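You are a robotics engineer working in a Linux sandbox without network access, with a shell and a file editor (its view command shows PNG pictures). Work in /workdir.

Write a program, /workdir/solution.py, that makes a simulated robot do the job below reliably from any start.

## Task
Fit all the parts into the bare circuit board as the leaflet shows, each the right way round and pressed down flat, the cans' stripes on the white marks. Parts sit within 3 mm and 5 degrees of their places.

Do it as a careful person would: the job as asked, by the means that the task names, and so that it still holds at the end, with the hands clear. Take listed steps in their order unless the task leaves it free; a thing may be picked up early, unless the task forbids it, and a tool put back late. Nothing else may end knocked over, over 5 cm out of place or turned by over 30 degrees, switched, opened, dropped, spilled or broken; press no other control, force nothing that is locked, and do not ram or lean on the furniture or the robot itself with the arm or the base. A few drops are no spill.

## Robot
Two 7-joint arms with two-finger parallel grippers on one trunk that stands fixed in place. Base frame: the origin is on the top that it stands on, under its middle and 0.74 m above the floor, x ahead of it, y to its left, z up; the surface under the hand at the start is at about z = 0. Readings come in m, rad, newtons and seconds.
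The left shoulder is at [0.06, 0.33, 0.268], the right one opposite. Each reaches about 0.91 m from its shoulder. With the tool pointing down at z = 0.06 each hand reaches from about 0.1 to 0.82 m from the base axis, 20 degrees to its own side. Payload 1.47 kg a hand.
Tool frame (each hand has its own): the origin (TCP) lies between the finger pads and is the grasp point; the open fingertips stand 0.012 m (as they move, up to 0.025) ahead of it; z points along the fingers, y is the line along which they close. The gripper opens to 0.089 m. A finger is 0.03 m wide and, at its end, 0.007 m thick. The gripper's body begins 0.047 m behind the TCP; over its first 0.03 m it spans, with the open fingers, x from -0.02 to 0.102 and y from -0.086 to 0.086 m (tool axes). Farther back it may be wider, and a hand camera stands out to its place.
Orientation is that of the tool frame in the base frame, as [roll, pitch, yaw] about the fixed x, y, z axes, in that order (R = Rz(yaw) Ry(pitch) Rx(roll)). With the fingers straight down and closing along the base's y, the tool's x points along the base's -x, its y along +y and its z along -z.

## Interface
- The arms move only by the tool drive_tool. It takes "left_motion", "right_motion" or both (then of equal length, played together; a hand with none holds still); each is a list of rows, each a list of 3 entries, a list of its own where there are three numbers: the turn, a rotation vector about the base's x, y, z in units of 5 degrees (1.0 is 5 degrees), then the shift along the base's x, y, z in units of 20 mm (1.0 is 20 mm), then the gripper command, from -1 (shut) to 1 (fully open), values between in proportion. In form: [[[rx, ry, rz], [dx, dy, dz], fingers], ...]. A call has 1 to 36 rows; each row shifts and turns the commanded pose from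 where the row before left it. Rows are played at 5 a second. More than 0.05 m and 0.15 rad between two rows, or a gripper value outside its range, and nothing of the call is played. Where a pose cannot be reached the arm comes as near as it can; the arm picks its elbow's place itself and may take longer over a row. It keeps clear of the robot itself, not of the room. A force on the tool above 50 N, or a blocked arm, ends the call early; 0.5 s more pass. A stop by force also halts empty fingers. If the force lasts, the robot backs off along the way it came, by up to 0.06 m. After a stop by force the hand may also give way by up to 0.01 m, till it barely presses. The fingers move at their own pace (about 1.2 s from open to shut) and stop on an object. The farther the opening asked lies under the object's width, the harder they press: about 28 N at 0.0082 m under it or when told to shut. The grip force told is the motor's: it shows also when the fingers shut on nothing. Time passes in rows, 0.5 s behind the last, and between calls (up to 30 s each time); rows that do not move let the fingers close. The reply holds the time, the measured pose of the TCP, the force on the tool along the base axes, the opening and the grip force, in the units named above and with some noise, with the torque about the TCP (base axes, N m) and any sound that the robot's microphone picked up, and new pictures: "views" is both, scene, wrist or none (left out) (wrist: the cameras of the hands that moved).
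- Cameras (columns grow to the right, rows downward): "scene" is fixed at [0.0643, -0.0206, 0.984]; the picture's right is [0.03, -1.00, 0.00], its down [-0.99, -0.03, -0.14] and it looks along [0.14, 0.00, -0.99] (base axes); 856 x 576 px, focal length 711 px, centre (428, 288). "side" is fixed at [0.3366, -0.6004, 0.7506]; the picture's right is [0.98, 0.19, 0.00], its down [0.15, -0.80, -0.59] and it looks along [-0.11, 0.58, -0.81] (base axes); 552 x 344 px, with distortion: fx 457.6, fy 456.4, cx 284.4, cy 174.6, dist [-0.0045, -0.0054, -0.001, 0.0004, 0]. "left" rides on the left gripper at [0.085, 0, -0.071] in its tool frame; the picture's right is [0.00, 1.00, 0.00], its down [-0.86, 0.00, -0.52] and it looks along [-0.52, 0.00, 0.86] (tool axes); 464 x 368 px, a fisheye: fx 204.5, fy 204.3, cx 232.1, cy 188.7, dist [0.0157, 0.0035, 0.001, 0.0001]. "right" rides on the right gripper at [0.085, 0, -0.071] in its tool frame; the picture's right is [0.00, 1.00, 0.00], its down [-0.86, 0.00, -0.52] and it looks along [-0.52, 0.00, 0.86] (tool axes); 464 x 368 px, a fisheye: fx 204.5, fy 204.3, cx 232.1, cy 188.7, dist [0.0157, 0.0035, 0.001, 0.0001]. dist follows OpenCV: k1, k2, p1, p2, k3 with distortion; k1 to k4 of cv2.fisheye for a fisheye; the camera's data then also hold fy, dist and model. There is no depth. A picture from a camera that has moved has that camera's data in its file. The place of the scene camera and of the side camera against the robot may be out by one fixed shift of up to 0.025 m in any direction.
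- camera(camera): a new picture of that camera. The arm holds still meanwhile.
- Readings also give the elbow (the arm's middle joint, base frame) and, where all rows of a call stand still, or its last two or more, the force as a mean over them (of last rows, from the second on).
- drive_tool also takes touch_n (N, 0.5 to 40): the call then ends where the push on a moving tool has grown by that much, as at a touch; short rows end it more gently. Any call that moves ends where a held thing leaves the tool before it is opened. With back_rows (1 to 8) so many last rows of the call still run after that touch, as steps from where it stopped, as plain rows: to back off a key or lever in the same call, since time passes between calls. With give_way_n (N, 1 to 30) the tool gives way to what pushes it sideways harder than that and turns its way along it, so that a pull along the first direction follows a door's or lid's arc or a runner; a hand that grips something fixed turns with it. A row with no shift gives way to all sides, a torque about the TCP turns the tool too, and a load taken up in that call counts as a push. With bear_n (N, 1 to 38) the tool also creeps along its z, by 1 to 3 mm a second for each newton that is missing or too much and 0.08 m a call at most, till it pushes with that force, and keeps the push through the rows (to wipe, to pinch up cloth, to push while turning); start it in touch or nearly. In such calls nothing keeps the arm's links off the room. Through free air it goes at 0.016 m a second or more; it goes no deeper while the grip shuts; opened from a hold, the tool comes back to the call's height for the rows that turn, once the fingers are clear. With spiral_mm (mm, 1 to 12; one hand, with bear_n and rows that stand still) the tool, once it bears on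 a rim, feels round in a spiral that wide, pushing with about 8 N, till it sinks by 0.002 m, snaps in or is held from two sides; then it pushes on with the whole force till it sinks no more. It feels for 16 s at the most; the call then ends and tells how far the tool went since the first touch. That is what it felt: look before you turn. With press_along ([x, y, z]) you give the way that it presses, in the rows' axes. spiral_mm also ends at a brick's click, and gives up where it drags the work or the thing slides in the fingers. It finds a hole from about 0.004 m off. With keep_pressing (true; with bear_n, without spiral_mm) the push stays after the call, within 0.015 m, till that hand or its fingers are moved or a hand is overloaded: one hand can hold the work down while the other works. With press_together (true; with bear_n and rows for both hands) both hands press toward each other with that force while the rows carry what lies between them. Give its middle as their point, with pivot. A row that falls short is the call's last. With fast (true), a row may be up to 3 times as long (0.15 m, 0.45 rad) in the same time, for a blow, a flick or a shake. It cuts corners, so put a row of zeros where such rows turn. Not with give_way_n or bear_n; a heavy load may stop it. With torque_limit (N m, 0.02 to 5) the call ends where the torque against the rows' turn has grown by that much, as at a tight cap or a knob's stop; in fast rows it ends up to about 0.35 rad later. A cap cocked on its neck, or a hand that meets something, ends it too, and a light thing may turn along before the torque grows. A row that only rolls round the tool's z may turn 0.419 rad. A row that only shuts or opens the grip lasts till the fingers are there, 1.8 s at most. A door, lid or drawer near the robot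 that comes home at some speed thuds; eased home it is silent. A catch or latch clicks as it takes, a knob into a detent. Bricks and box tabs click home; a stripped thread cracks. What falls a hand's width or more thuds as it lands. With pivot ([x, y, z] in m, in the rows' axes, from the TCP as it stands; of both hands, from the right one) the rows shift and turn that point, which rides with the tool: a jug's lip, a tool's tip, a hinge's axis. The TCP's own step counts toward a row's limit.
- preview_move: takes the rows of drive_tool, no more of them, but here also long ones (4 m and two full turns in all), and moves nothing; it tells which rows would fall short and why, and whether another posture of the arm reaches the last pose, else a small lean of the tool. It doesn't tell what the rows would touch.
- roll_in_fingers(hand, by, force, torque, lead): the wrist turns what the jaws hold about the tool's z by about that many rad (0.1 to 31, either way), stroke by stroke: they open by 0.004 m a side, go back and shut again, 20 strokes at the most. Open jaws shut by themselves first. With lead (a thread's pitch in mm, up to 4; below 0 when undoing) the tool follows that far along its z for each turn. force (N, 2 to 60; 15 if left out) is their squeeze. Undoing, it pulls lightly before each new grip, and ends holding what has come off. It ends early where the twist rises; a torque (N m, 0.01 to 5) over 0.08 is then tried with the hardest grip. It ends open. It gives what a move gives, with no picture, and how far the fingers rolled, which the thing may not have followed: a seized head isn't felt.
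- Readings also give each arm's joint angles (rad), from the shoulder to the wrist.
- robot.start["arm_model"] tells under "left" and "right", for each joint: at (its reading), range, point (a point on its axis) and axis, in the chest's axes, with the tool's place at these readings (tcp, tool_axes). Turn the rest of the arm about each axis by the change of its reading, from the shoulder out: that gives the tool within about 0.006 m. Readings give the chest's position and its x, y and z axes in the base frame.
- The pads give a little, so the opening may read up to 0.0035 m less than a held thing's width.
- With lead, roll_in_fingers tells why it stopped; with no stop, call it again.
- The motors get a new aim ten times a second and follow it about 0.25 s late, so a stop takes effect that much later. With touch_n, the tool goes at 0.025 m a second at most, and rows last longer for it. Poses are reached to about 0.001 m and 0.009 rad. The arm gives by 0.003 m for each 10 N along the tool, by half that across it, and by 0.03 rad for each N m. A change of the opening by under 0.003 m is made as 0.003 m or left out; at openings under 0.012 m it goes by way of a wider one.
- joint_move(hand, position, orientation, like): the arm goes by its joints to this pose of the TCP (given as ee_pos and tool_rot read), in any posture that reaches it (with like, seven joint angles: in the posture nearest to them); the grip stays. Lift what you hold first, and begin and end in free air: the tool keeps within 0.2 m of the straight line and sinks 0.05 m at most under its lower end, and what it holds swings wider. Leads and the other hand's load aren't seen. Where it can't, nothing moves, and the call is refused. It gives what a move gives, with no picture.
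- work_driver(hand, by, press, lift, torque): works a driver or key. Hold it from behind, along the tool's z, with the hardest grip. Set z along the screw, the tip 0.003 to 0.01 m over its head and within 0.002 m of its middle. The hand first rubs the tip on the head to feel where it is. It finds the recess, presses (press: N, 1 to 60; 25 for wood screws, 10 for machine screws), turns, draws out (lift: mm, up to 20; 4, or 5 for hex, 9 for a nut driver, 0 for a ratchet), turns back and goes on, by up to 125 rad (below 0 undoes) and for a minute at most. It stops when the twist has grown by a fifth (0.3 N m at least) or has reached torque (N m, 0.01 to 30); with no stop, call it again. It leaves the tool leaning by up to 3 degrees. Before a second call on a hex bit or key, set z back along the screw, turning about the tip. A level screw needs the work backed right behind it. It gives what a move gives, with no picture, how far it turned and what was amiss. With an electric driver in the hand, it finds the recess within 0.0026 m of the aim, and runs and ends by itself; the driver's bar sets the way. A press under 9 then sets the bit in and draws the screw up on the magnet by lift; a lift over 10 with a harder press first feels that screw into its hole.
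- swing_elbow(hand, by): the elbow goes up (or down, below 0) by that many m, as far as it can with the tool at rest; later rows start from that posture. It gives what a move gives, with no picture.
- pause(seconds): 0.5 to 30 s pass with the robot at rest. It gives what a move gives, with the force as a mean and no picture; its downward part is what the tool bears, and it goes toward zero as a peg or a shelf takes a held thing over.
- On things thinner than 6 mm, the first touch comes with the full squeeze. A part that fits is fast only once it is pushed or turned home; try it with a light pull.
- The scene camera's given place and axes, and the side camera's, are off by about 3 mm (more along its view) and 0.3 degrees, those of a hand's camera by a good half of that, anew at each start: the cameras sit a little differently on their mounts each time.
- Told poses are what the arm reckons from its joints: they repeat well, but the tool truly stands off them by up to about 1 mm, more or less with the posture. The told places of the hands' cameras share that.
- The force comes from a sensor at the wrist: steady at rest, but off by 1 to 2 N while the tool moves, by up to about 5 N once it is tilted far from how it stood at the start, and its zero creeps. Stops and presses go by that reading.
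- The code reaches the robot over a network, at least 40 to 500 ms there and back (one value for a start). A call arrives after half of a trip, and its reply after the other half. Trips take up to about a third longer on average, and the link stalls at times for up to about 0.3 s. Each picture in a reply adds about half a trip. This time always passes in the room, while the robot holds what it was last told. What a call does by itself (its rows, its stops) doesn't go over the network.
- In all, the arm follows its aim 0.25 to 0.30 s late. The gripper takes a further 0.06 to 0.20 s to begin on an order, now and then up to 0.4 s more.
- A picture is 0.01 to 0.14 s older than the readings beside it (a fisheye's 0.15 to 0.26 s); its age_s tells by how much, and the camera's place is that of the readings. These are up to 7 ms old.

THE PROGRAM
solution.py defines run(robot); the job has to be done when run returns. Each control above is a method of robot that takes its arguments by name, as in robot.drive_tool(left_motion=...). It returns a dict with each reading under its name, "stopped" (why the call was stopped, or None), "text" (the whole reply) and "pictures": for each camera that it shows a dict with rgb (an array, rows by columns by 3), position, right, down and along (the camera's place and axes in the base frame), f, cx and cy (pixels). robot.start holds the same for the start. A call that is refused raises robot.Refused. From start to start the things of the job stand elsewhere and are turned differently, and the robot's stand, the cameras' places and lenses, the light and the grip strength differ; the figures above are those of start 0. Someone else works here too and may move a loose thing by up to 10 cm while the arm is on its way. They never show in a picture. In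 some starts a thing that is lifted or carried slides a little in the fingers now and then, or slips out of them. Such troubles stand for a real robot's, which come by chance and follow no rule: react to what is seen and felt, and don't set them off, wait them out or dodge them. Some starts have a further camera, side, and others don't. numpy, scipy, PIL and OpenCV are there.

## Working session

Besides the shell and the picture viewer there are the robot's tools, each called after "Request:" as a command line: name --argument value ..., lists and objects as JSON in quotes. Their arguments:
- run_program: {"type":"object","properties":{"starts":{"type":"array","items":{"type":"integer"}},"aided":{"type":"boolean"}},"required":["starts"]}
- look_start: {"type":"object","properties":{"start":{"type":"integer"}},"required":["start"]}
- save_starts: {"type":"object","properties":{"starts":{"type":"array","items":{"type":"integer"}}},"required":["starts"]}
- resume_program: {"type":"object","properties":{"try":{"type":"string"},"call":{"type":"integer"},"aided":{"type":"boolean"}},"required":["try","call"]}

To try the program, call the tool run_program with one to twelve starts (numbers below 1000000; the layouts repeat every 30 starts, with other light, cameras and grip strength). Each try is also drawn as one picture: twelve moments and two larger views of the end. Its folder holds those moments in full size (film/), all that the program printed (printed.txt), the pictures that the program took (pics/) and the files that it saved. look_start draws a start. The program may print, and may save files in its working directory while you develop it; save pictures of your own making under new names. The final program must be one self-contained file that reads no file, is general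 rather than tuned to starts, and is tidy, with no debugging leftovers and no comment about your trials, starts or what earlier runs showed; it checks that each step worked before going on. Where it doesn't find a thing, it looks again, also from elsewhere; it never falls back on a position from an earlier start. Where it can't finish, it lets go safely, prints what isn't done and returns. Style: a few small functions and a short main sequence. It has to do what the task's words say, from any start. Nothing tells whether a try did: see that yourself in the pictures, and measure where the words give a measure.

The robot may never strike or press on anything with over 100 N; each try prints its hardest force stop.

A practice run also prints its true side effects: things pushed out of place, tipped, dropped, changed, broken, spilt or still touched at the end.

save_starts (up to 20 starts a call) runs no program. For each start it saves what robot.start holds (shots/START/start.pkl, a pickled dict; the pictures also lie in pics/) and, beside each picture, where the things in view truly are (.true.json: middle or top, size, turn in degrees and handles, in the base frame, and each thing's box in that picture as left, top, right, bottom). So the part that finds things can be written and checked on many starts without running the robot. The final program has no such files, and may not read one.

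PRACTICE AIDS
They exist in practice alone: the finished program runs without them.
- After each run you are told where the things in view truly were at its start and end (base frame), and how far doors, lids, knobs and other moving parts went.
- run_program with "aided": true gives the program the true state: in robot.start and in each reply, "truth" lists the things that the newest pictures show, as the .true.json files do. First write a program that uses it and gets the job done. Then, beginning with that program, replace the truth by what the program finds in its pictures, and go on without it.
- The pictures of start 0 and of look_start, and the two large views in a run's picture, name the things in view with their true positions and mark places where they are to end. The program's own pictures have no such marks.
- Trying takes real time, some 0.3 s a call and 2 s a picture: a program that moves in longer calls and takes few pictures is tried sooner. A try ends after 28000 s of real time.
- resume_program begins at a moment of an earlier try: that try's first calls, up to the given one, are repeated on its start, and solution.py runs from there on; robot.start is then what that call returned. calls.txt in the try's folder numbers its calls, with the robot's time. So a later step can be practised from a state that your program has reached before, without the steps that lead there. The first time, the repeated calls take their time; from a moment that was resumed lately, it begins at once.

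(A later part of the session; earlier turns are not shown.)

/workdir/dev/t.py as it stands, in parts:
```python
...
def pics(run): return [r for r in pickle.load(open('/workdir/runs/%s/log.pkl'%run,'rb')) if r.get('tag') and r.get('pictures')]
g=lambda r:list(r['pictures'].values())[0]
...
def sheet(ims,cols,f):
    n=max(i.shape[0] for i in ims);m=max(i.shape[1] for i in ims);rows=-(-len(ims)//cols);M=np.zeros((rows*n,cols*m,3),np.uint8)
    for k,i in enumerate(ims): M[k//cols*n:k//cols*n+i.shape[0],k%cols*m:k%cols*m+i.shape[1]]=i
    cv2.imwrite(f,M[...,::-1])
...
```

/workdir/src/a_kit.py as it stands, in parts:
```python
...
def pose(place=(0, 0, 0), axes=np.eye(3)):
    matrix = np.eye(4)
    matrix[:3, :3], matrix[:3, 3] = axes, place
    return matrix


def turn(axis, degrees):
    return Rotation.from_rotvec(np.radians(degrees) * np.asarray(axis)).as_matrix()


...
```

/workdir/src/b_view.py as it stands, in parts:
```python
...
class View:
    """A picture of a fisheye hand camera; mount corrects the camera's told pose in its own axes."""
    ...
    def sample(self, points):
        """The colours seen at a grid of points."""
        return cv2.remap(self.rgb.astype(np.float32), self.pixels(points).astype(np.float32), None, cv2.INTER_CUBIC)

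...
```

```bash
cd /workdir && cat dev/lib0.py dev/lib1.py dev/e10.py dev/bd.py dev/cal1.py dev/cal2.py
```

```text
import numpy as np, pickle, json
from scipy.spatial.transform import Rotation as Rot
DOWN = Rot.from_euler('xyz',[np.pi,0,np.pi])
def down(yaw=0.0,pitch=0.0):
    return Rot.from_euler('z',yaw,degrees=True)*Rot.from_euler('y',pitch,degrees=True)*DOWN
def gcmd(w): return float(np.clip(2*w/0.089-1,-1,1))
class Arm:
    def __init__(s,robot,name,log):
        s.robot,s.name,s.log=robot,name,log
        s.r=robot.start; s.g=gcmd(s.r[name+'_opening']) if s.r[name+'_opening']>0.05 else -1.0
    @property
    def pos(s): return np.array(s.r[s.name+'_ee_pos'])
    @property
    def rot(s): return Rot.from_euler('xyz',s.r[s.name+'_tool_rot'])
    @property
    def force(s): return np.array(s.r[s.name+'_contact_force'])
    def drive(s,rows,**k):
        s.r=s.robot.drive_tool(**{s.name+'_motion':rows},**k); s.log.append(s.r); return s.r
    def rows(s,d,rv=(0,0,0),step=0.04,ang=0.14,n=1):
        d=np.array(d,float);rv=np.array(rv,float)
        n=max(n,int(np.ceil(np.linalg.norm(d)/step)),int(np.ceil(np.linalg.norm(rv)/ang)))
        return [[(np.degrees(rv)/5/n).tolist(),(d/0.02/n).tolist(),s.g]]*n
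    def goto(s,p,R=None,step=0.04,still=1,**k):
        rv=(R*s.rot.inv()).as_rotvec() if R is not None else (0,0,0)
        return s.drive(s.rows(np.array(p)-s.pos,rv,step)+[[[0,0,0],[0,0,0],s.g]]*still,**k)
    def grip(s,w,**k):
        s.g=gcmd(w); return s.drive([[[0,0,0],[0,0,0],s.g]],**k)
    def snap(s,tag=None,cam=None):
        r=s.robot.camera(camera=cam or s.name); r['tag']=tag; s.log.append(r); return r
    def show(s,t=''):
        r=s.r;n=s.name
        print(t,'t=%.1f'%r['time'],r[n+'_ee_pos'],np.round(np.degrees((s.rot*DOWN.inv()).as_rotvec()),2),'F',r[n+'_contact_force'],'T',r[n+'_torque'],'op',r[n+'_opening'],r[n+'_finger_force'],(r['stopped'] or '')[:70],[l[:200] for l in r['text'].split('\n') if not l.startswith(('time','left_','right_','chest','stopped in','left joints','right joints'))])
    def touch(s,d,n=2.0,step=0.002,**k):
        return s.drive(s.rows([0,0,-d],step=step),touch_n=n,**k)
    def fine(s,p,R):
        for _ in range(3):
            s.goto(p,R,still=0)
            if np.linalg.norm(s.pos-p)<0.00025 and (s.rot*R.inv()).magnitude()<0.003: break
    def truth(s,name):
        return [(t['centre'],t['yaw'],t['tilt']) for t in s.r['truth'] if name in t['name']]
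def site(k,B=(0.2453,-0.0302)): return np.array([B[0]+SITES[k][0][1]/1000,B[1]-SITES[k][0][0]/1000,0])
class Arm1(Arm):
    def __init__(s,*a):
        super().__init__(*a);s.aim=s.pos;s.aimR=s.rot;s.side=1 if s.name=='left' else -1
    def sync(s):
        s.aim=np.clip(s.aim,s.pos-0.0007,s.pos+0.0007)
        e=(s.aimR*s.rot.inv()).as_rotvec();s.aimR=Rot.from_rotvec(np.clip(e,-0.006,0.006))*s.rot
    def goto(s,p,R=None,step=0.04,still=0,**k):
        R=s.aimR if R is None else R
        rows=s.rows(np.array(p)-s.aim,(R*s.aimR.inv()).as_rotvec(),step)
        s.aim=np.array(p,float);s.aimR=R
        s.drive(rows+[[[0,0,0],[0,0,0],s.g]]*still,**k)
        if np.linalg.norm(s.pos-p)>0.003 and not k: s.show('SHORT %s'%p)
        s.sync()
    def yaw(s): 
        y=np.degrees((s.rot*DOWN.inv()).as_euler('zyx')[0]);return (y*s.side+100)%360*s.side-100*s.side
    def turn(s,y):
        y0=s.yaw()
        if abs(y-y0)>120: s.goto(s.aim,down((y+y0)/2))
        s.goto(s.aim,down(y))
def reach(w): return np.interp(w,[0,0.03,0.045,0.06,0.089],[0.025,0.025,0.0237,0.021,0.0125])
PLAN=[('relay','K1',19,3,16),('buzzer','BZ',12,2,10),('small tr','T2',19,4,18),('terminal','J1',16,4,17),('film','C5',26,5,20),('film','C6',26,5,20),
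('fuse','F1',19,2,13),('fuse','F2',19,2,13),('black can','C1',16,10,26),('black can','C2',16,10,26),('black can','C3',16,10,26),('card','U1',40,21,28),
('heat sink','Q1',56,27,38),('heat sink','Q2',56,27,38),('brown can','C4',25,22,40),('inductor','L1',16,15,38),('large tr','T1',42,25,42)]
def run(robot):
    log=[];out=open('trace.txt','w');short=[]
    def P(*a): print(*a,file=out,flush=True)
    np.set_printoptions(precision=1,suppress=True,linewidth=200)
    L=Arm1(robot,'left',log);R=Arm1(robot,'right',log)
    for A in (L,R): A.show=lambda t,A=A:P(t,A.pos,A.r['stopped'])
    T=[(t['name'],t['centre']) for t in robot.start['truth']]+[('large tr',[0.322,0.160,0])]
    Z=np.array([0,0,1.0]);NOM={}
    ALL={'relay':[(.198,-.223)],'buzzer':[(.198,.163)],'small tr':[(.198,.225)],'terminal':[(.198,.287)],'film':[(.198,-.285),(.198,-.347)],'fuse':[(.26,.225),(.26,.287)],'black can':[(.26,.163),(.322,.225),(.322,.287)],'card':[(.2595,-.223)],'heat sink':[(.3225,-.232),(.3225,-.338)],'brown can':[(.26,-.347)],'inductor':[(.26,-.291)],'large tr':[(.322,.160)]}
    def park(A):
        A.goto([0.28,A.side*0.1,0.16]) if A.pos[2]<0.2 else None
        A.turn(0) if abs(A.yaw())>90 else None
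        A.goto([0.33,A.side*0.25,0.30],down());A.goto([0.33,A.side*0.55,0.30],down(A.side*45))
    def enter(A):
        A.goto([0.33,A.side*0.25,0.28],down());A.goto([0.26,0,0.13],down())
    def snap(A,tag):
        r=A.snap(tag);r['arm']=A.name;r['read']={k:v for k,v in A.r.items() if k not in('pictures','truth','text')};A.r['truth']=r.get('truth',[])
    def near(A,name,p):
        c=[t for t in A.r['truth'] if name in t['name']]
        return min(c,key=lambda t:np.linalg.norm(np.array(t['centre'])-p)) if c else None
    def rel(A,name,tag,q=None):
        t=near(A,name,A.pos-0.03*Z);A.r['stage']=tag;A.r['aim']=A.aim.copy();A.r['aimR']=A.aimR.as_quat();A.r['arm']=A.name
        ex=[l[:60] for l in A.r['text'].split('\n') if l.startswith('heard')]
        e=np.degrees((A.rot*down(A.y0).inv()).as_rotvec())
        P('  ',tag,'t%.0f'%A.r['time'],'' if q is None else ('d',(A.pos-q)*1000,'aim',(A.aim-q)*1000),'rot',e,t and ((np.array(t['centre'])-A.pos)*1000,t['yaw'],t['tilt']),'op %.1f'%(1000*A.r[A.name+'_opening']),'F',A.force,(A.r['stopped'] or '')[:60],ex)
        return t
    def step(A,p,Rr):
        rows=A.rows(p-A.aim,(Rr*A.aimR.inv()).as_rotvec(),0.004);A.aim=p.copy();A.aimR=Rr;A.drive(rows)
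    def press(A,name,q,Rd,tag,test,floor):
        F0=A.force;inw=np.array([0.06,A.side*0.33,0])-A.pos*[1,1,0];inw/=np.linalg.norm(inw);F=np.zeros(3)
        for i in range(22):
            dz=0.0023
            lat=F*[1,1,0]*0.00012+(inw*0.2*dz if F[2]>2 else 0)
            if F[2]<2: lat*=0
            e=(Rd*A.rot.inv()).as_rotvec()*(0.7 if F[2]>2 else 0)
            if F[2]>37: dz/=2
            step(A,A.aim-dz*Z+lat,Rot.from_rotvec(e)*A.aimR);F=A.force-F0
            rel(A,name,tag,q);d=A.pos[2]-q[2]
            if 'snap' in A.r['text']: return 'snap%.0f'%F[2]
            if test and F[2]>14 and d>0.0053: return 'miss'
            if d<-floor: return 'slid'
            if F[2]>43 or A.r['stopped']: return 'stuck'
        return 'long'
    def unload(A):
        if A.r['stopped']: A.aim=A.pos;A.aimR=A.rot
        step(A,A.pos,A.rot)
    cur=None;park(L);park(R)
    try:
      for A in (R,L):
        A.goto([0.33,A.side*0.25,0.28],down());A.goto([0.33,A.side*0.25,0.16]);snap(A,('survey',A.name))
        A.goto([0.30,-0.03,0.16]);snap(A,('survey','mid'))
        A.goto([0.26,-0.03,0.09])
        for y in (0,90,180):
            A.turn(y*A.side);snap(A,('cal',y*A.side))
        A.turn(0);A.bias=np.zeros(3)
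        if A is R: park(R)
      cur=L
      for name,key,w,tip,h in PLAN:
        w/=1000;tip/=1000
        if key[0]=='Q':tip=0.022
        if key=='T1':tip=0.018
        p=np.array([*ALL[name].pop(0),0])
        def cost(A):
            d=np.hypot(p[0]-0.06,p[1]-A.side*0.33);return max(0,0.25-d)*3+max(0,d-0.62)+(0 if A is cur else 0.01)
        A=min((L,R),key=cost)
        if A is not cur:
            if cur: park(cur)
            enter(A);cur=A
        flip=min(np.hypot(p[0]-0.1-0.06,abs(p[1])-0.33),1)<0.1 and p[0]<0.25
        y=A.y0=180*A.side if flip else 0
        P('=====',name,key,A.name,y)
        if abs(A.yaw()-y)>5: A.goto([0.26,0,0.13]);A.turn(y)
        A.g=gcmd(w+0.012)
        A.goto(p+0.10*Z+[0.04*(-1 if flip else 1),0,0],down(y));snap(A,(key,'above'))
        t=near(A,name,p)
        if t and (np.linalg.norm(np.array(t['centre'][:2])-p[:2])>0.002 or t['tilt']>2): P('MOVED',t);short.append(key+':MOVED');continue
        z=0.014+tip+reach(w)
        A.goto(p+0.10*Z);A.goto(p+z*Z,step=0.02)
        A.grip(0);t0=rel(A,name,'grip');off=A.pos-p;r0=t0 and np.array(t0['centre'])-A.pos;snap(A,(key,'grip'))
        A.goto(A.aim+0.012*Z,step=0.006);rel(A,name,'out');A.goto(p+0.125*Z);rel(A,name,'lifted')
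        q=site(key,(0.245,-0.03))+off+(0.0058+(0.004 if key[0]=='F' else 0))*Z
        A.goto([q[0],q[1],0.125]);rel(A,name,'across');A.goto(q+0.018*Z,step=0.02);snap(A,(key,'over'));t=rel(A,name,'over')
        if A.r[A.name+'_opening']<w-0.004:
            P('LOST',t);short.append(key+':LOST');A.goto([q[0],q[1],0.125]);snap(A,(key,'lost'));continue
        Rd=down(y);note=''
        if t and t0:
            s=np.array(t['centre'])-A.pos-r0;dy=t['yaw']-t0['yaw']
            if np.abs(s).max()>0.0016 or abs(dy)>2 or t['tilt']>2:
                note='SLIP%s,%.0f,%d'%(s*1000,dy,t['tilt']);P(note);q=q-s*(np.abs(s)>0.0016);Rd=down(y-dy)
        for n,o in enumerate([(0,0),(0,1),(0,-1),(1,0),(-1,0),(1,1),(-1,-1),(1,-1),(-1,1),(0,2),(0,-2),(2,0),(-2,0)]):
            o=np.array([*o,0])*0.00115
            A.goto(q+o+A.bias+0.0095*Z,Rd,step=0.01);rel(A,name,'start%d'%n,q)
            res=press(A,name,q,Rd,'in',True,min(tip-0.0005,0.004))
            unload(A);rel(A,name,'unl',q)
            if res!='miss': A.bias=np.clip(A.bias*0.5+o*[0.3,0.7,0],-0.001,0.001);break
            if n==0: snap(A,(key,'miss'))
            A.goto(A.pos+0.004*Z)
        xy=A.pos*[1,1,0]-off*[1,1,0]
        A.grip(w+0.006);rel(A,name,'open',q);note+=' %d%s'%(n,res)
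        if res[:4] not in('snap','miss'):
            top=0.0198+h/1000+(0.004 if key[0]=='F' else 0);q2=xy+(top+0.025)*Z
            A.goto(q2+0.010*Z,down(y),step=0.015);A.grip(0);rel(A,name,'topstart',q2)
            res=press(A,name,q2,down(y),'top',False,0.005);unload(A);note+=' T'+res
        A.goto([A.pos[0],A.pos[1],0.125],down(y));t=near(A,name,q);P('  END',note,t and (t['centre'],t['yaw'],t['tilt']));short.append(key+':'+note.strip())
      A.goto([0.30,-0.03,0.14],down());snap(A,('end','mid'))
      park(cur)
    finally:
      pickle.dump(log,open('log.pkl','wb'));print(' | '.join(short))
from geo import *
from scipy.optimize import least_squares
from scipy.spatial.transform import Rotation as Rot
px=dict(C1=[(684,314),(684,364)],C2=[(683,474),(683,524)],C3=[(683,634),(683,684)],Q1=[(843,312),(1164,314),(1003,359)],Q2=[(1297,315),(1617,315),(1457,361)],
T1=[(936,478),(1070,480),(902,691),(969,691),(1036,692),(1103,692)],C4=[(1337,508),(1337,574)],L1=[(1589,514),(1589,647)],C5=[(1263,733),(1409,733)],C6=[(1263,886),(1410,886)],
K1=[(1536,820),(1623,860),(1536,900)],BZ=[(830,791),(881,791)],U1=[(956,886),(989,886),(1157,886)],T2=[(683,819),(643,900),(723,900)],J1=[(444,860),(495,860)])
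names=[k for k in px for _ in px[k]]
H0=np.array([[0.335-r*0.00015,0.125-c*0.00015,0.0193] for k in px for c,r in px[k]])
res=0.0002
g=np.arange(-12,13)*res
rr=np.hypot(*np.meshgrid(g,g))
ring=cv2.GaussianBlur(((rr>0.001)&(rr<0.0021)).astype(np.float32),(0,0),1.5)
def find(c,P,rad=0.003):
    gray=c['rgb'][...,0].astype(np.float32)
    n=12+int(rad/res);g=np.arange(-n,n+1)*res
    X,Y=np.meshgrid(g,g,indexing='ij')
    uv=project(c,P+np.stack([X,Y,0*X],-1)).astype(np.float32)
    if uv.min()<1 or uv[...,0].max()>462 or uv[...,1].max()>366: return None
    p=cv2.remap(gray,uv[...,0],uv[...,1],cv2.INTER_CUBIC)
    m=cv2.matchTemplate(p,ring,cv2.TM_CCOEFF_NORMED)
    i,j=np.unravel_index(m.argmax(),m.shape)
    if m[i,j]<0.6 or min(i,j)==0 or max(i,j)==len(m)-1: return None
    di=0.5*(m[i-1,j]-m[i+1,j])/(m[i-1,j]-2*m[i,j]+m[i+1,j]);dj=0.5*(m[i,j-1]-m[i,j+1])/(m[i,j-1]-2*m[i,j]+m[i,j+1])
    k=len(m)//2
    return project(c,P+np.array([i+di-k,j+dj-k,0])*res),m[i,j]
def moved(c,x):
    d=dict(c);R=Rot.from_rotvec(x[3:6]).apply(axes(c));d['position']=c['position']+x[:3];d['right'],d['down'],d['along']=R;return d
import sys;sys.path.insert(0,'dev')
from crops import *
from bd import *
exec(open('dev/model0.py').read())
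np.set_printoptions(precision=2,suppress=True,linewidth=200)
g=lambda r:list(r['pictures'].values())[0]
def corr(c,m):
    d=dict(c);A=axes(c);d['position']=c['position']+m[:3]@A
    d['right'],d['down'],d['along']=Rot.from_rotvec(m[3:6]).as_matrix().T@A;return d
def holes(b): return Rot.from_rotvec(b[3:6]).apply(HOLES)+b[:3]
def observe(c,H,rad):
    o=[(i,find(c,P,rad)) for i,P in enumerate(H) if np.linalg.norm(P-c['position'])<0.25]
    o=[(i,x[0]) for i,x in o if x is not None]
    return np.array([x[0] for x in o],int),np.array([x[1] for x in o]).reshape(-1,2)
def calib(L,arm):
    V=[g(r) for r in L if (r['tag'][0]=='cal' or r['tag']==('survey','mid')) and r['arm']==arm]
    x=np.r_[np.zeros(6),0.245,-0.03,0.0198,0,0,0]
    for rad in(0.004,0.001):
        O=[observe(corr(c,x[:6]),holes(x[6:]),rad) for c in V]
        f=lambda x:np.concatenate([(project(corr(c,x[:6]),holes(x[6:])[I])-U).ravel() for c,(I,U) in zip(V,O)]+[[(x[8]-0.0198)*1e3],x[:3]/0.002*0.3,x[3:6]/0.003*0.3])
        s=least_squares(f,x,loss='cauchy',f_scale=0.3,x_scale=0.001);x=s.x
    return x,np.median(np.abs(s.fun)),[len(o[0]) for o in O]
if __name__=='__main__':
  for st in range(4,10):
    L=pics('014_start%d'%st)
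    for arm in('left','right'):
        x,res,n=calib(L,arm)
        print(st,arm,'mount',x[:3]*1000,np.degrees(x[3:6]),'board',x[6:9]*1000,np.degrees(x[9:]),round(res,2),n)
        out=[]
        for r in L:
            if r['arm']==arm and r['tag'][1]=='over':
                c=corr(g(r),x[:6]);I,U=observe(c,holes(x[6:]),0.0015);k=r['tag'][0]
                if len(I)<8: out.append('%s n%d'%(k,len(I)));continue
                s=least_squares(lambda b:(project(c,holes(b)[I])-U).ravel(),x[6:],loss='cauchy',f_scale=0.2,x_scale=0.001)
                S=np.array([SITES[k][0][1],-SITES[k][0][0],0])/1000;at=lambda b:Rot.from_rotvec(b[3:6]).apply(S)+b[:3]
                out.append('%s n%d %s'%(k,len(I),np.round((at(s.x)-at(x[6:]))*1000,1)))
        if st<7: print('    ',' | '.join(out))
import sys;sys.path.insert(0,'dev')
from cal1 import *
for st in (6,9,5):
    L=pics('017_start%d'%st)
    for arm in('left','right'):
        V=[g(r) for r in L if r['tag'][0]=='still' and r['arm']==arm]
        x=np.r_[np.zeros(6),0.245,-0.03,0.0198,0,0,0]
        for rad in(0.005,0.0015,0.001):
            O=[observe(corr(c,x[:6]),holes(x[6:]),rad) for c in V]
            f=lambda x:np.concatenate([(project(corr(c,x[:6]),holes(x[6:])[I])-U).ravel() for c,(I,U) in zip(V,O)])
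            s=least_squares(f,x,loss='cauchy',f_scale=0.5,x_scale=0.001);x=s.x
        print(st,arm,'mount',x[:3]*1000,np.degrees(x[3:6]),'board',x[6:9]*1000,np.degrees(x[9:]),np.median(np.abs(s.fun)).round(2))
        for t in('now','still'):
            out=[]
            for r in L:
                if r['arm']==arm and r['tag'][0]==t:
                    c=corr(g(r),x[:6]);I,U=observe(c,holes(x[6:]),0.0025)
                    s=least_squares(lambda b:(project(c,holes(b)[I])-U).ravel(),x[6:],loss='cauchy',f_scale=0.2,x_scale=0.001)
                    S=np.array(r['read'][arm+'_ee_pos'])*[1,1,0]-[.245,-.03,0];at=lambda b:Rot.from_rotvec(b[3:6]).apply(S)+b[:3]
                    out.append(np.r_[(at(s.x)-at(x[6:]))*1000,np.degrees(s.x[3:]-x[9:])])
            out=np.array(out);print('   ',t,'std',out.std(0))
            if st==6 and t=='still': print(np.round(out.T,1))
```

View /workdir/start0/pics/000_scene.png

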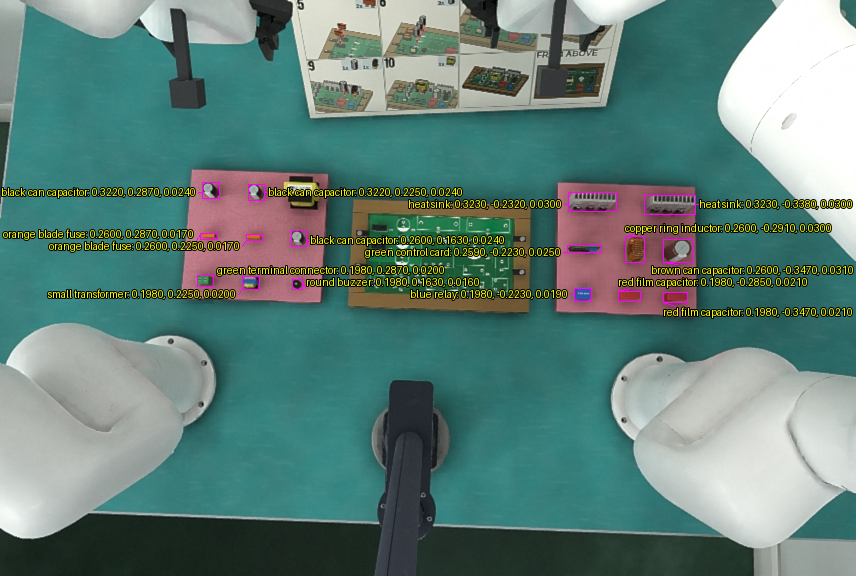

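```bash
cd /workdir && cat > dev/v3.py <<'E'
exec(open('dev/t.py').read())
ims=[]
for st in (4,5,6,7):
    L=pics('014_start%d'%st)
    for r in L:
        if r['tag'][0]=='survey' and not (r['tag'][1]=='mid' and r['arm']=='left'): ims.append(g(r)['rgb'])
sheet(ims,3,'v/a.png')
print(g(L[0]).keys()); print(L[0]['read'].keys())
E
python3 dev/v3.py
```

```text
dict_keys(['position', 'right', 'down', 'along', 'f', 'cx', 'cy', 'fy', 'dist', 'model', 'age_s', 'rgb'])
dict_keys(['stopped', 'time', 'left_ee_pos', 'left_tool_rot', 'left_contact_force', 'left_torque', 'left_opening', 'left_finger_force', 'left_joint angles', 'left_elbow', 'right_ee_pos', 'right_tool_rot', 'right_contact_force', 'right_torque', 'right_opening', 'right_finger_force', 'right_joint angles', 'right_elbow', "right joints allow a turn about the tool's z of", 'chest position', 'chest axes'])
```

View /workdir/v/a.png

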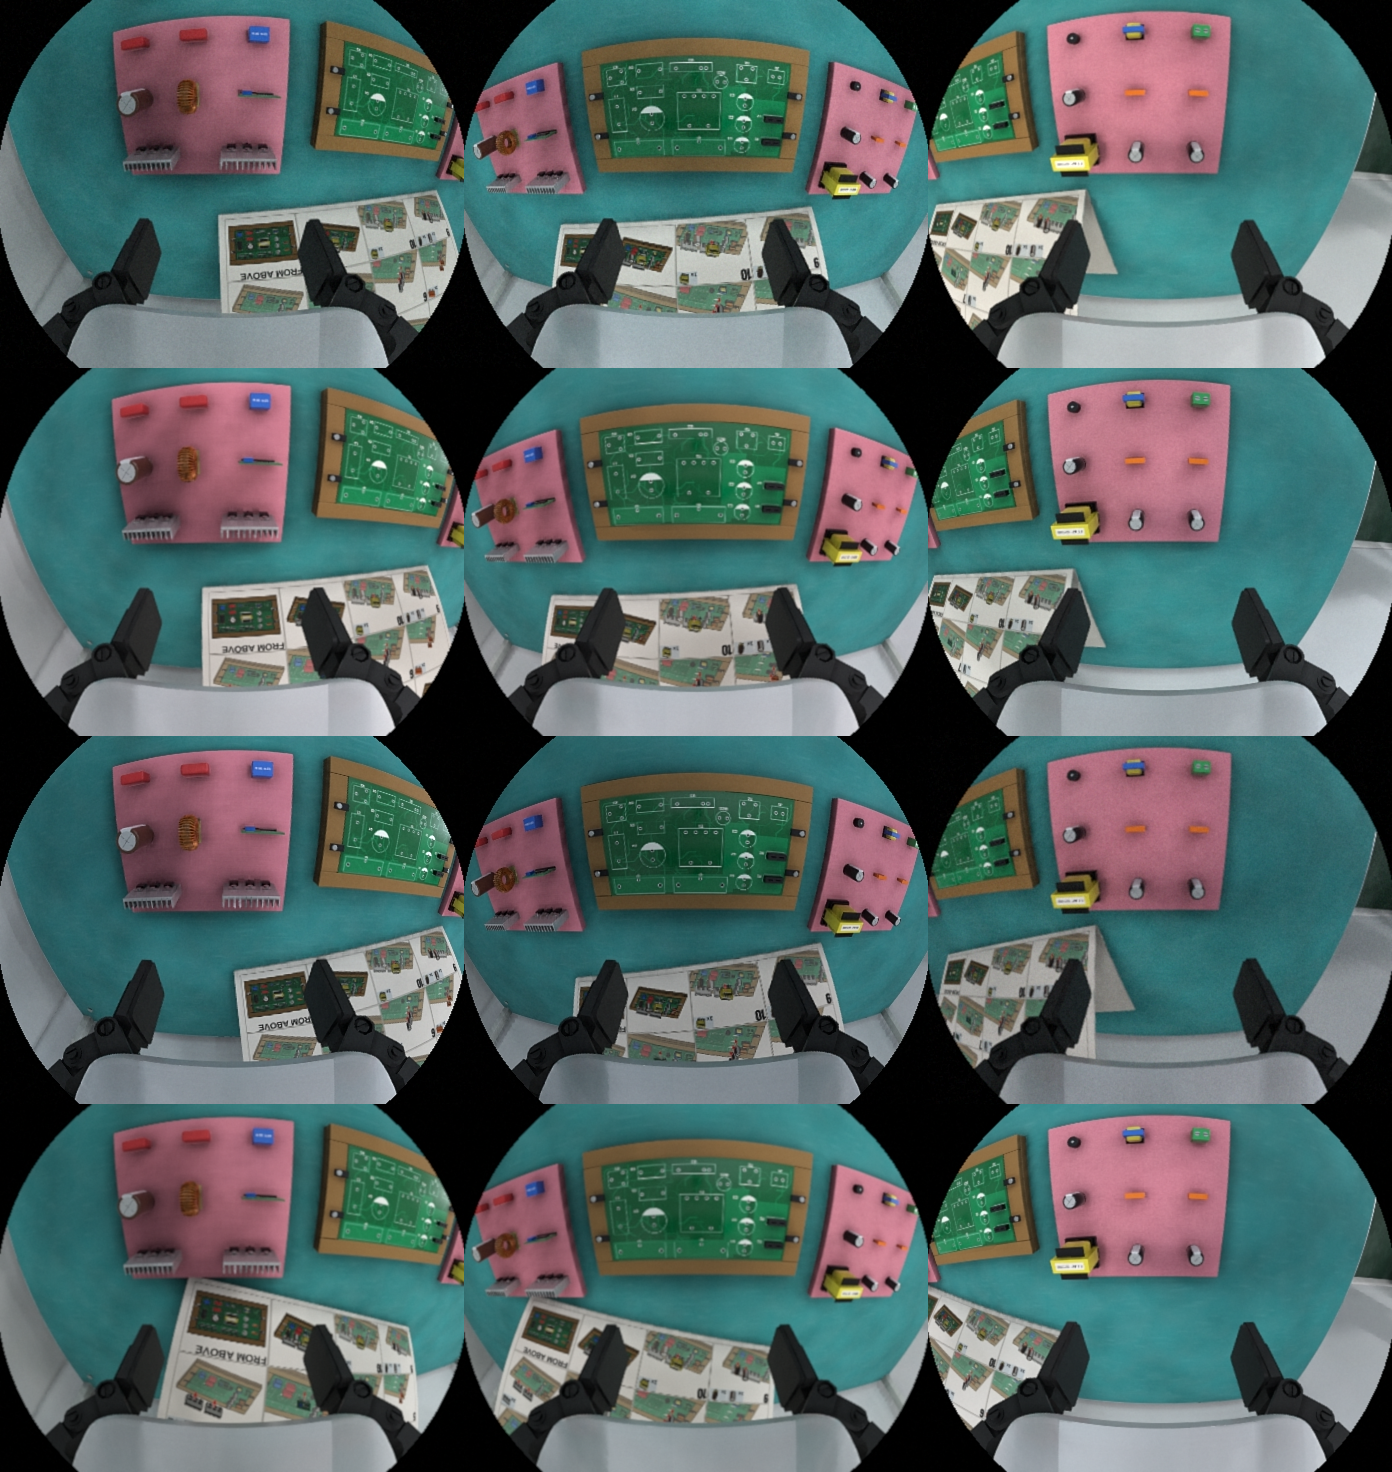

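```bash
cd /workdir && cat dev/e13.py && cat > dev/v4.py <<'E'
exec(open('dev/t.py').read())
B=pose([.245,-.03,.0196],turn(Z,-90))
rows=[]
for st in range(4,10):
    for r in pics('014_start%d'%st):
        if r['tag']==('survey','mid'):
            v=View(g(r))
            def col(x0,x1,y0,y1,z):
                P=np.dstack([*np.meshgrid(np.linspace(x0,x1,30),np.linspace(y0,y1,30)),np.full((30,30),z)]);return np.median(v.sample(P).reshape(-1,3),0)
            print(st,r['arm'],'board',col(.2,.29,-.12,.06,.02),'wood',col(.177,.186,-.12,.06,.02),'table',col(.13,.16,-.12,.06,0),'mat',col(.18,.3,.18,.21,.014))
E
python3 dev/v4.py; grep -n -A12 "===== relay" runs/014_start5/trace.txt | cut -c1-220; grep -c start1 runs/014_start*/trace.txt
```

```text
def run(robot):
    log=[]
    L=Arm1(robot,'left',log);R=Arm1(robot,'right',log)
    def snap(A,tag):
        rd={k:v for k,v in A.r.items() if k not in('pictures','truth','text')}
        r=A.snap(tag);r['arm']=A.name;r['read']=rd
    def park(A):
        A.goto([0.33,A.side*0.25,0.30],down());A.goto([0.33,A.side*0.55,0.30],down(A.side*45))
    park(L)
    for A in (R,L):
        A.goto([0.33,A.side*0.25,0.28],down());A.grip(0.02);s=A.side
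        for i,(p,y,t) in enumerate([((.30,-.03,.16),0,0),((.26,-.03,.09),0,0),((.26,-.03,.09),90,0),((.26,-.03,.09),180,0),((.24,-.03,.09),90,0),((.28,-.03,.09),0,25),((.28,-.03,.09),0,-20),
            ((.26,-.03,.09),0,0),((.28,.054,.07),0,0),((.254,.054,.07),0,0),((.28,.022,.07),0,0),((.28,-.03,.07),0,0),((.28,-.11,.07),0,0),((.25,-.11,.07),0,0),((.26,-.03,.09),0,0)]):
            A.goto(p,down(y*s,t));snap(A,('now',i))
            A.drive([[[0,0,0],[0,0,0],A.g]]*3);snap(A,('still',i))
        park(A)
    pickle.dump([r for r in log if r.get('tag')],open('log.pkl','wb'))
4 right board [30.28 96.15 63.99] wood [122.52  98.28  63.57] table [ 53.78 126.81 129.18] mat [193.15 125.8  143.44]
4 left board [28.44 89.79 56.41] wood [119.39  92.65  57.89] table [ 50.1  115.54 114.52] mat [165.5  102.45 115.47]
5 right board [36.38 99.68 67.76] wood [133.17 101.95  67.45] table [ 58.22 125.41 127.13] mat [199.21 123.73 140.22]
5 left board [30.44 90.24 59.63] wood [118.    93.09  59.97] table [ 48.65 112.66 113.42] mat [158.81 100.44 115.28]
6 right board [26.5  78.39 54.21] wood [99.71 79.1  52.45] table [ 45.06 104.64 108.58] mat [176.32 112.18 131.51]
6 left board [30.54 85.55 57.83] wood [116.47  90.48  58.56] table [ 49.   111.63 114.31] mat [162.3  100.4  116.56]
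7 right board [35.14 96.78 66.26] wood [119.24  93.12  60.23] table [ 52.48 118.97 120.28] mat [203.84 130.58 146.26]
7 left board [ 36.44 101.37  69.45] wood [133.84 104.85  68.95] table [ 56.13 127.17 130.27] mat [181.36 114.25 132.71]
8 right board [ 32.22 101.35  73.41] wood [126.78 103.51  72.84] table [ 54.25 125.93 136.71] mat [189.73 124.8  151.85]
8 left board [27.42 90.11 64.32] wood [118.49  95.8   67.07] table [ 48.89 115.98 126.8 ] mat [161.37 104.64 129.73]
9 right board [26.9  77.56 48.2 ] wood [99.62 76.22 46.29] table [41.09 91.59 87.01] mat [162.49  97.94 105.33]
9 left board [24.99 73.37 46.23] wood [98.45 75.06 45.97] table [38.2  87.81 85.69] mat [140.48  84.29  93.47]
1:===== relay K1 left 0
2-   grip t65  rot [ 0.2  0.2 -0.2] (array([  0. ,   1. , -23.3]), -90.0, 1) op 19.2 F [-0.4  0.2  2.6]  []
3-   out t66  rot [ 0.2  0.2 -0.2] (array([ -0.2,   0.9, -23.1]), -90.0, 1) op 19.2 F [ 0.  -0.5  0. ]  []
4-   lifted t67  rot [ 0.2  0.1 -0.3] (array([  0.4,   1.2, -23.7]), -90.0, 1) op 19.2 F [ 0.  -0.2 -0.1]  []
5-   across t68  rot [ 0.1  0.2 -0.2] (array([ -0.3,   1. , -22.9]), -90.0, 1) op 19.2 F [ 0.2 -0.3  0.2]  []
6-   over t70  rot [ 0.2  0.1 -0.2] (array([ -0.5,   1. , -22.9]), -90.0, 1) op 19.2 F [ 0.  -0.3 -0.3]  []
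7-   start0 t71 ('d', array([-0.1,  0. ,  9.5]), 'aim', array([0. , 0. , 9.5])) rot [ 0.2  0.2 -0.2] (array([  0.1,   1. , -23.6]), -90.0, 1) op 19.2 F [-0.1 -0.1  0. ]  []
8-   in t72 ('d', array([ 0.2, -0.6,  7.8]), 'aim', array([0. , 0. , 7.2])) rot [ 0.1  0.1 -0.2] (array([ -0.2,   0.6, -23.9]), -90.0, 1) op 19.2 F [ 0.4 -1.3  0.7]  []
9-   in t73 ('d', array([ 0.2, -0.7,  6.3]), 'aim', array([0. , 0. , 4.9])) rot [ 0.2  0.2 -0.2] (array([ -0.2,   0.7, -23.4]), -90.0, 1) op 19.2 F [-0.5  0.3  4.5]  []
10-   in t74 ('d', array([ 0.2, -0.6,  5.9]), 'aim', array([-0.2,  0.5,  2.6])) rot [ 0.1  0.2 -0.2] (array([ -0.2,   0.6, -23. ]), -90.0, 1) op 19.2 F [-1.   0.6  7.1]  []
11-   in t74 ('d', array([-0.2, -0.6,  5.5]), 'aim', array([-0.4,  1. ,  0.3])) rot [-0.1 -0.3  0.2] (array([  0.2,   0.6, -23.6]), -90.0, 1) op 19.2 F [-0.3  2.4 11.1]  []
12-   in t75 ('d', array([ 0.1, -0.4,  5.1]), 'aim', array([-0.6,  1.7, -2. ])) rot [-0.2  0.2  0.2] (array([ -0.1,   0.4, -23.2]), -90.0, 1) op 19.2 F [-0.6  2.6 15. ]  []
13-   in t76 ('d', array([ 0.3, -0.5,  3.9]), 'aim', array([-0.8,  2.5, -4.3])) rot [-0.2  0.3  0.1] (array([ -0.3,   0.5, -23. ]), -90.0, 1) op 19.2 F [-1.5  3.7 18.6]  []
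runs/014_start4/trace.txt:10
runs/014_start5/trace.txt:11
runs/014_start6/trace.txt:9
runs/014_start7/trace.txt:13
runs/014_start8/trace.txt:16
runs/014_start9/trace.txt:15
```

```bash
cd /workdir && cat > dev/v5.py <<'E'
import re,numpy as np,cv2
import matplotlib
E
python3 -c "import matplotlib; print(matplotlib.__version__)"; cat > dev/v5.py <<'E'
import re,numpy as np,sys
from PIL import Image,ImageDraw
C={}
for st in range(4,10):
    key=None
    for l in open('runs/014_start%d/trace.txt'%st):
        if l.startswith('====='): key=l.split()[-3]
        m=re.match(r"\s+(start\d+|in|unl) t\d+ \('d', array\(\[(.*?)\]\), 'aim', array\(\[(.*?)\]\)\).* F \[(.*?)\]",l)
        if not m: continue
        d=float(m[2].split(',')[2]);a=float(m[3].split(',')[2]);F=float(m[4].split()[2])
        if m[1][0]=='s': cur=[];C.setdefault(key,[]).append(cur)
        if m[1]=='in': cur.append((d,F,'snap' in l,a))
im=Image.new('RGB',(1500,1000),'white');D=ImageDraw.Draw(im)
for i,(k,cs) in enumerate(C.items()):
    ox,oy=i%6*250+10,i//6*330+310
    D.text((ox+5,oy-300),k,fill='black')
    for z in range(-1,10): D.line([(ox+(z+1)*22,oy),(ox+(z+1)*22,oy-290)],fill=(220,220,220) if z not in(0,6) else (120,120,120))
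    for f in range(0,35,5): D.line([(ox,oy-f*9),(ox+230,oy-f*9)],fill=(220,220,220))
    for c in cs:
        P=[(ox+(d+1)*22,oy-F*9) for d,F,_,_ in c];col='green' if c[-1][2] else 'red'
        D.line(P,fill=col)
        for p in P: D.ellipse([p[0]-1.5,p[1]-1.5,p[0]+1.5,p[1]+1.5],fill=col)
im.save('v/a.png')
E
python3 dev/v5.py
```

```text
Traceback (most recent call last):
  File "<string>", line 1, in <module>
    import matplotlib; print(matplotlib.__version__)
    ^^^^^^^^^^^^^^^^^
ModuleNotFoundError: No module named 'matplotlib'
```

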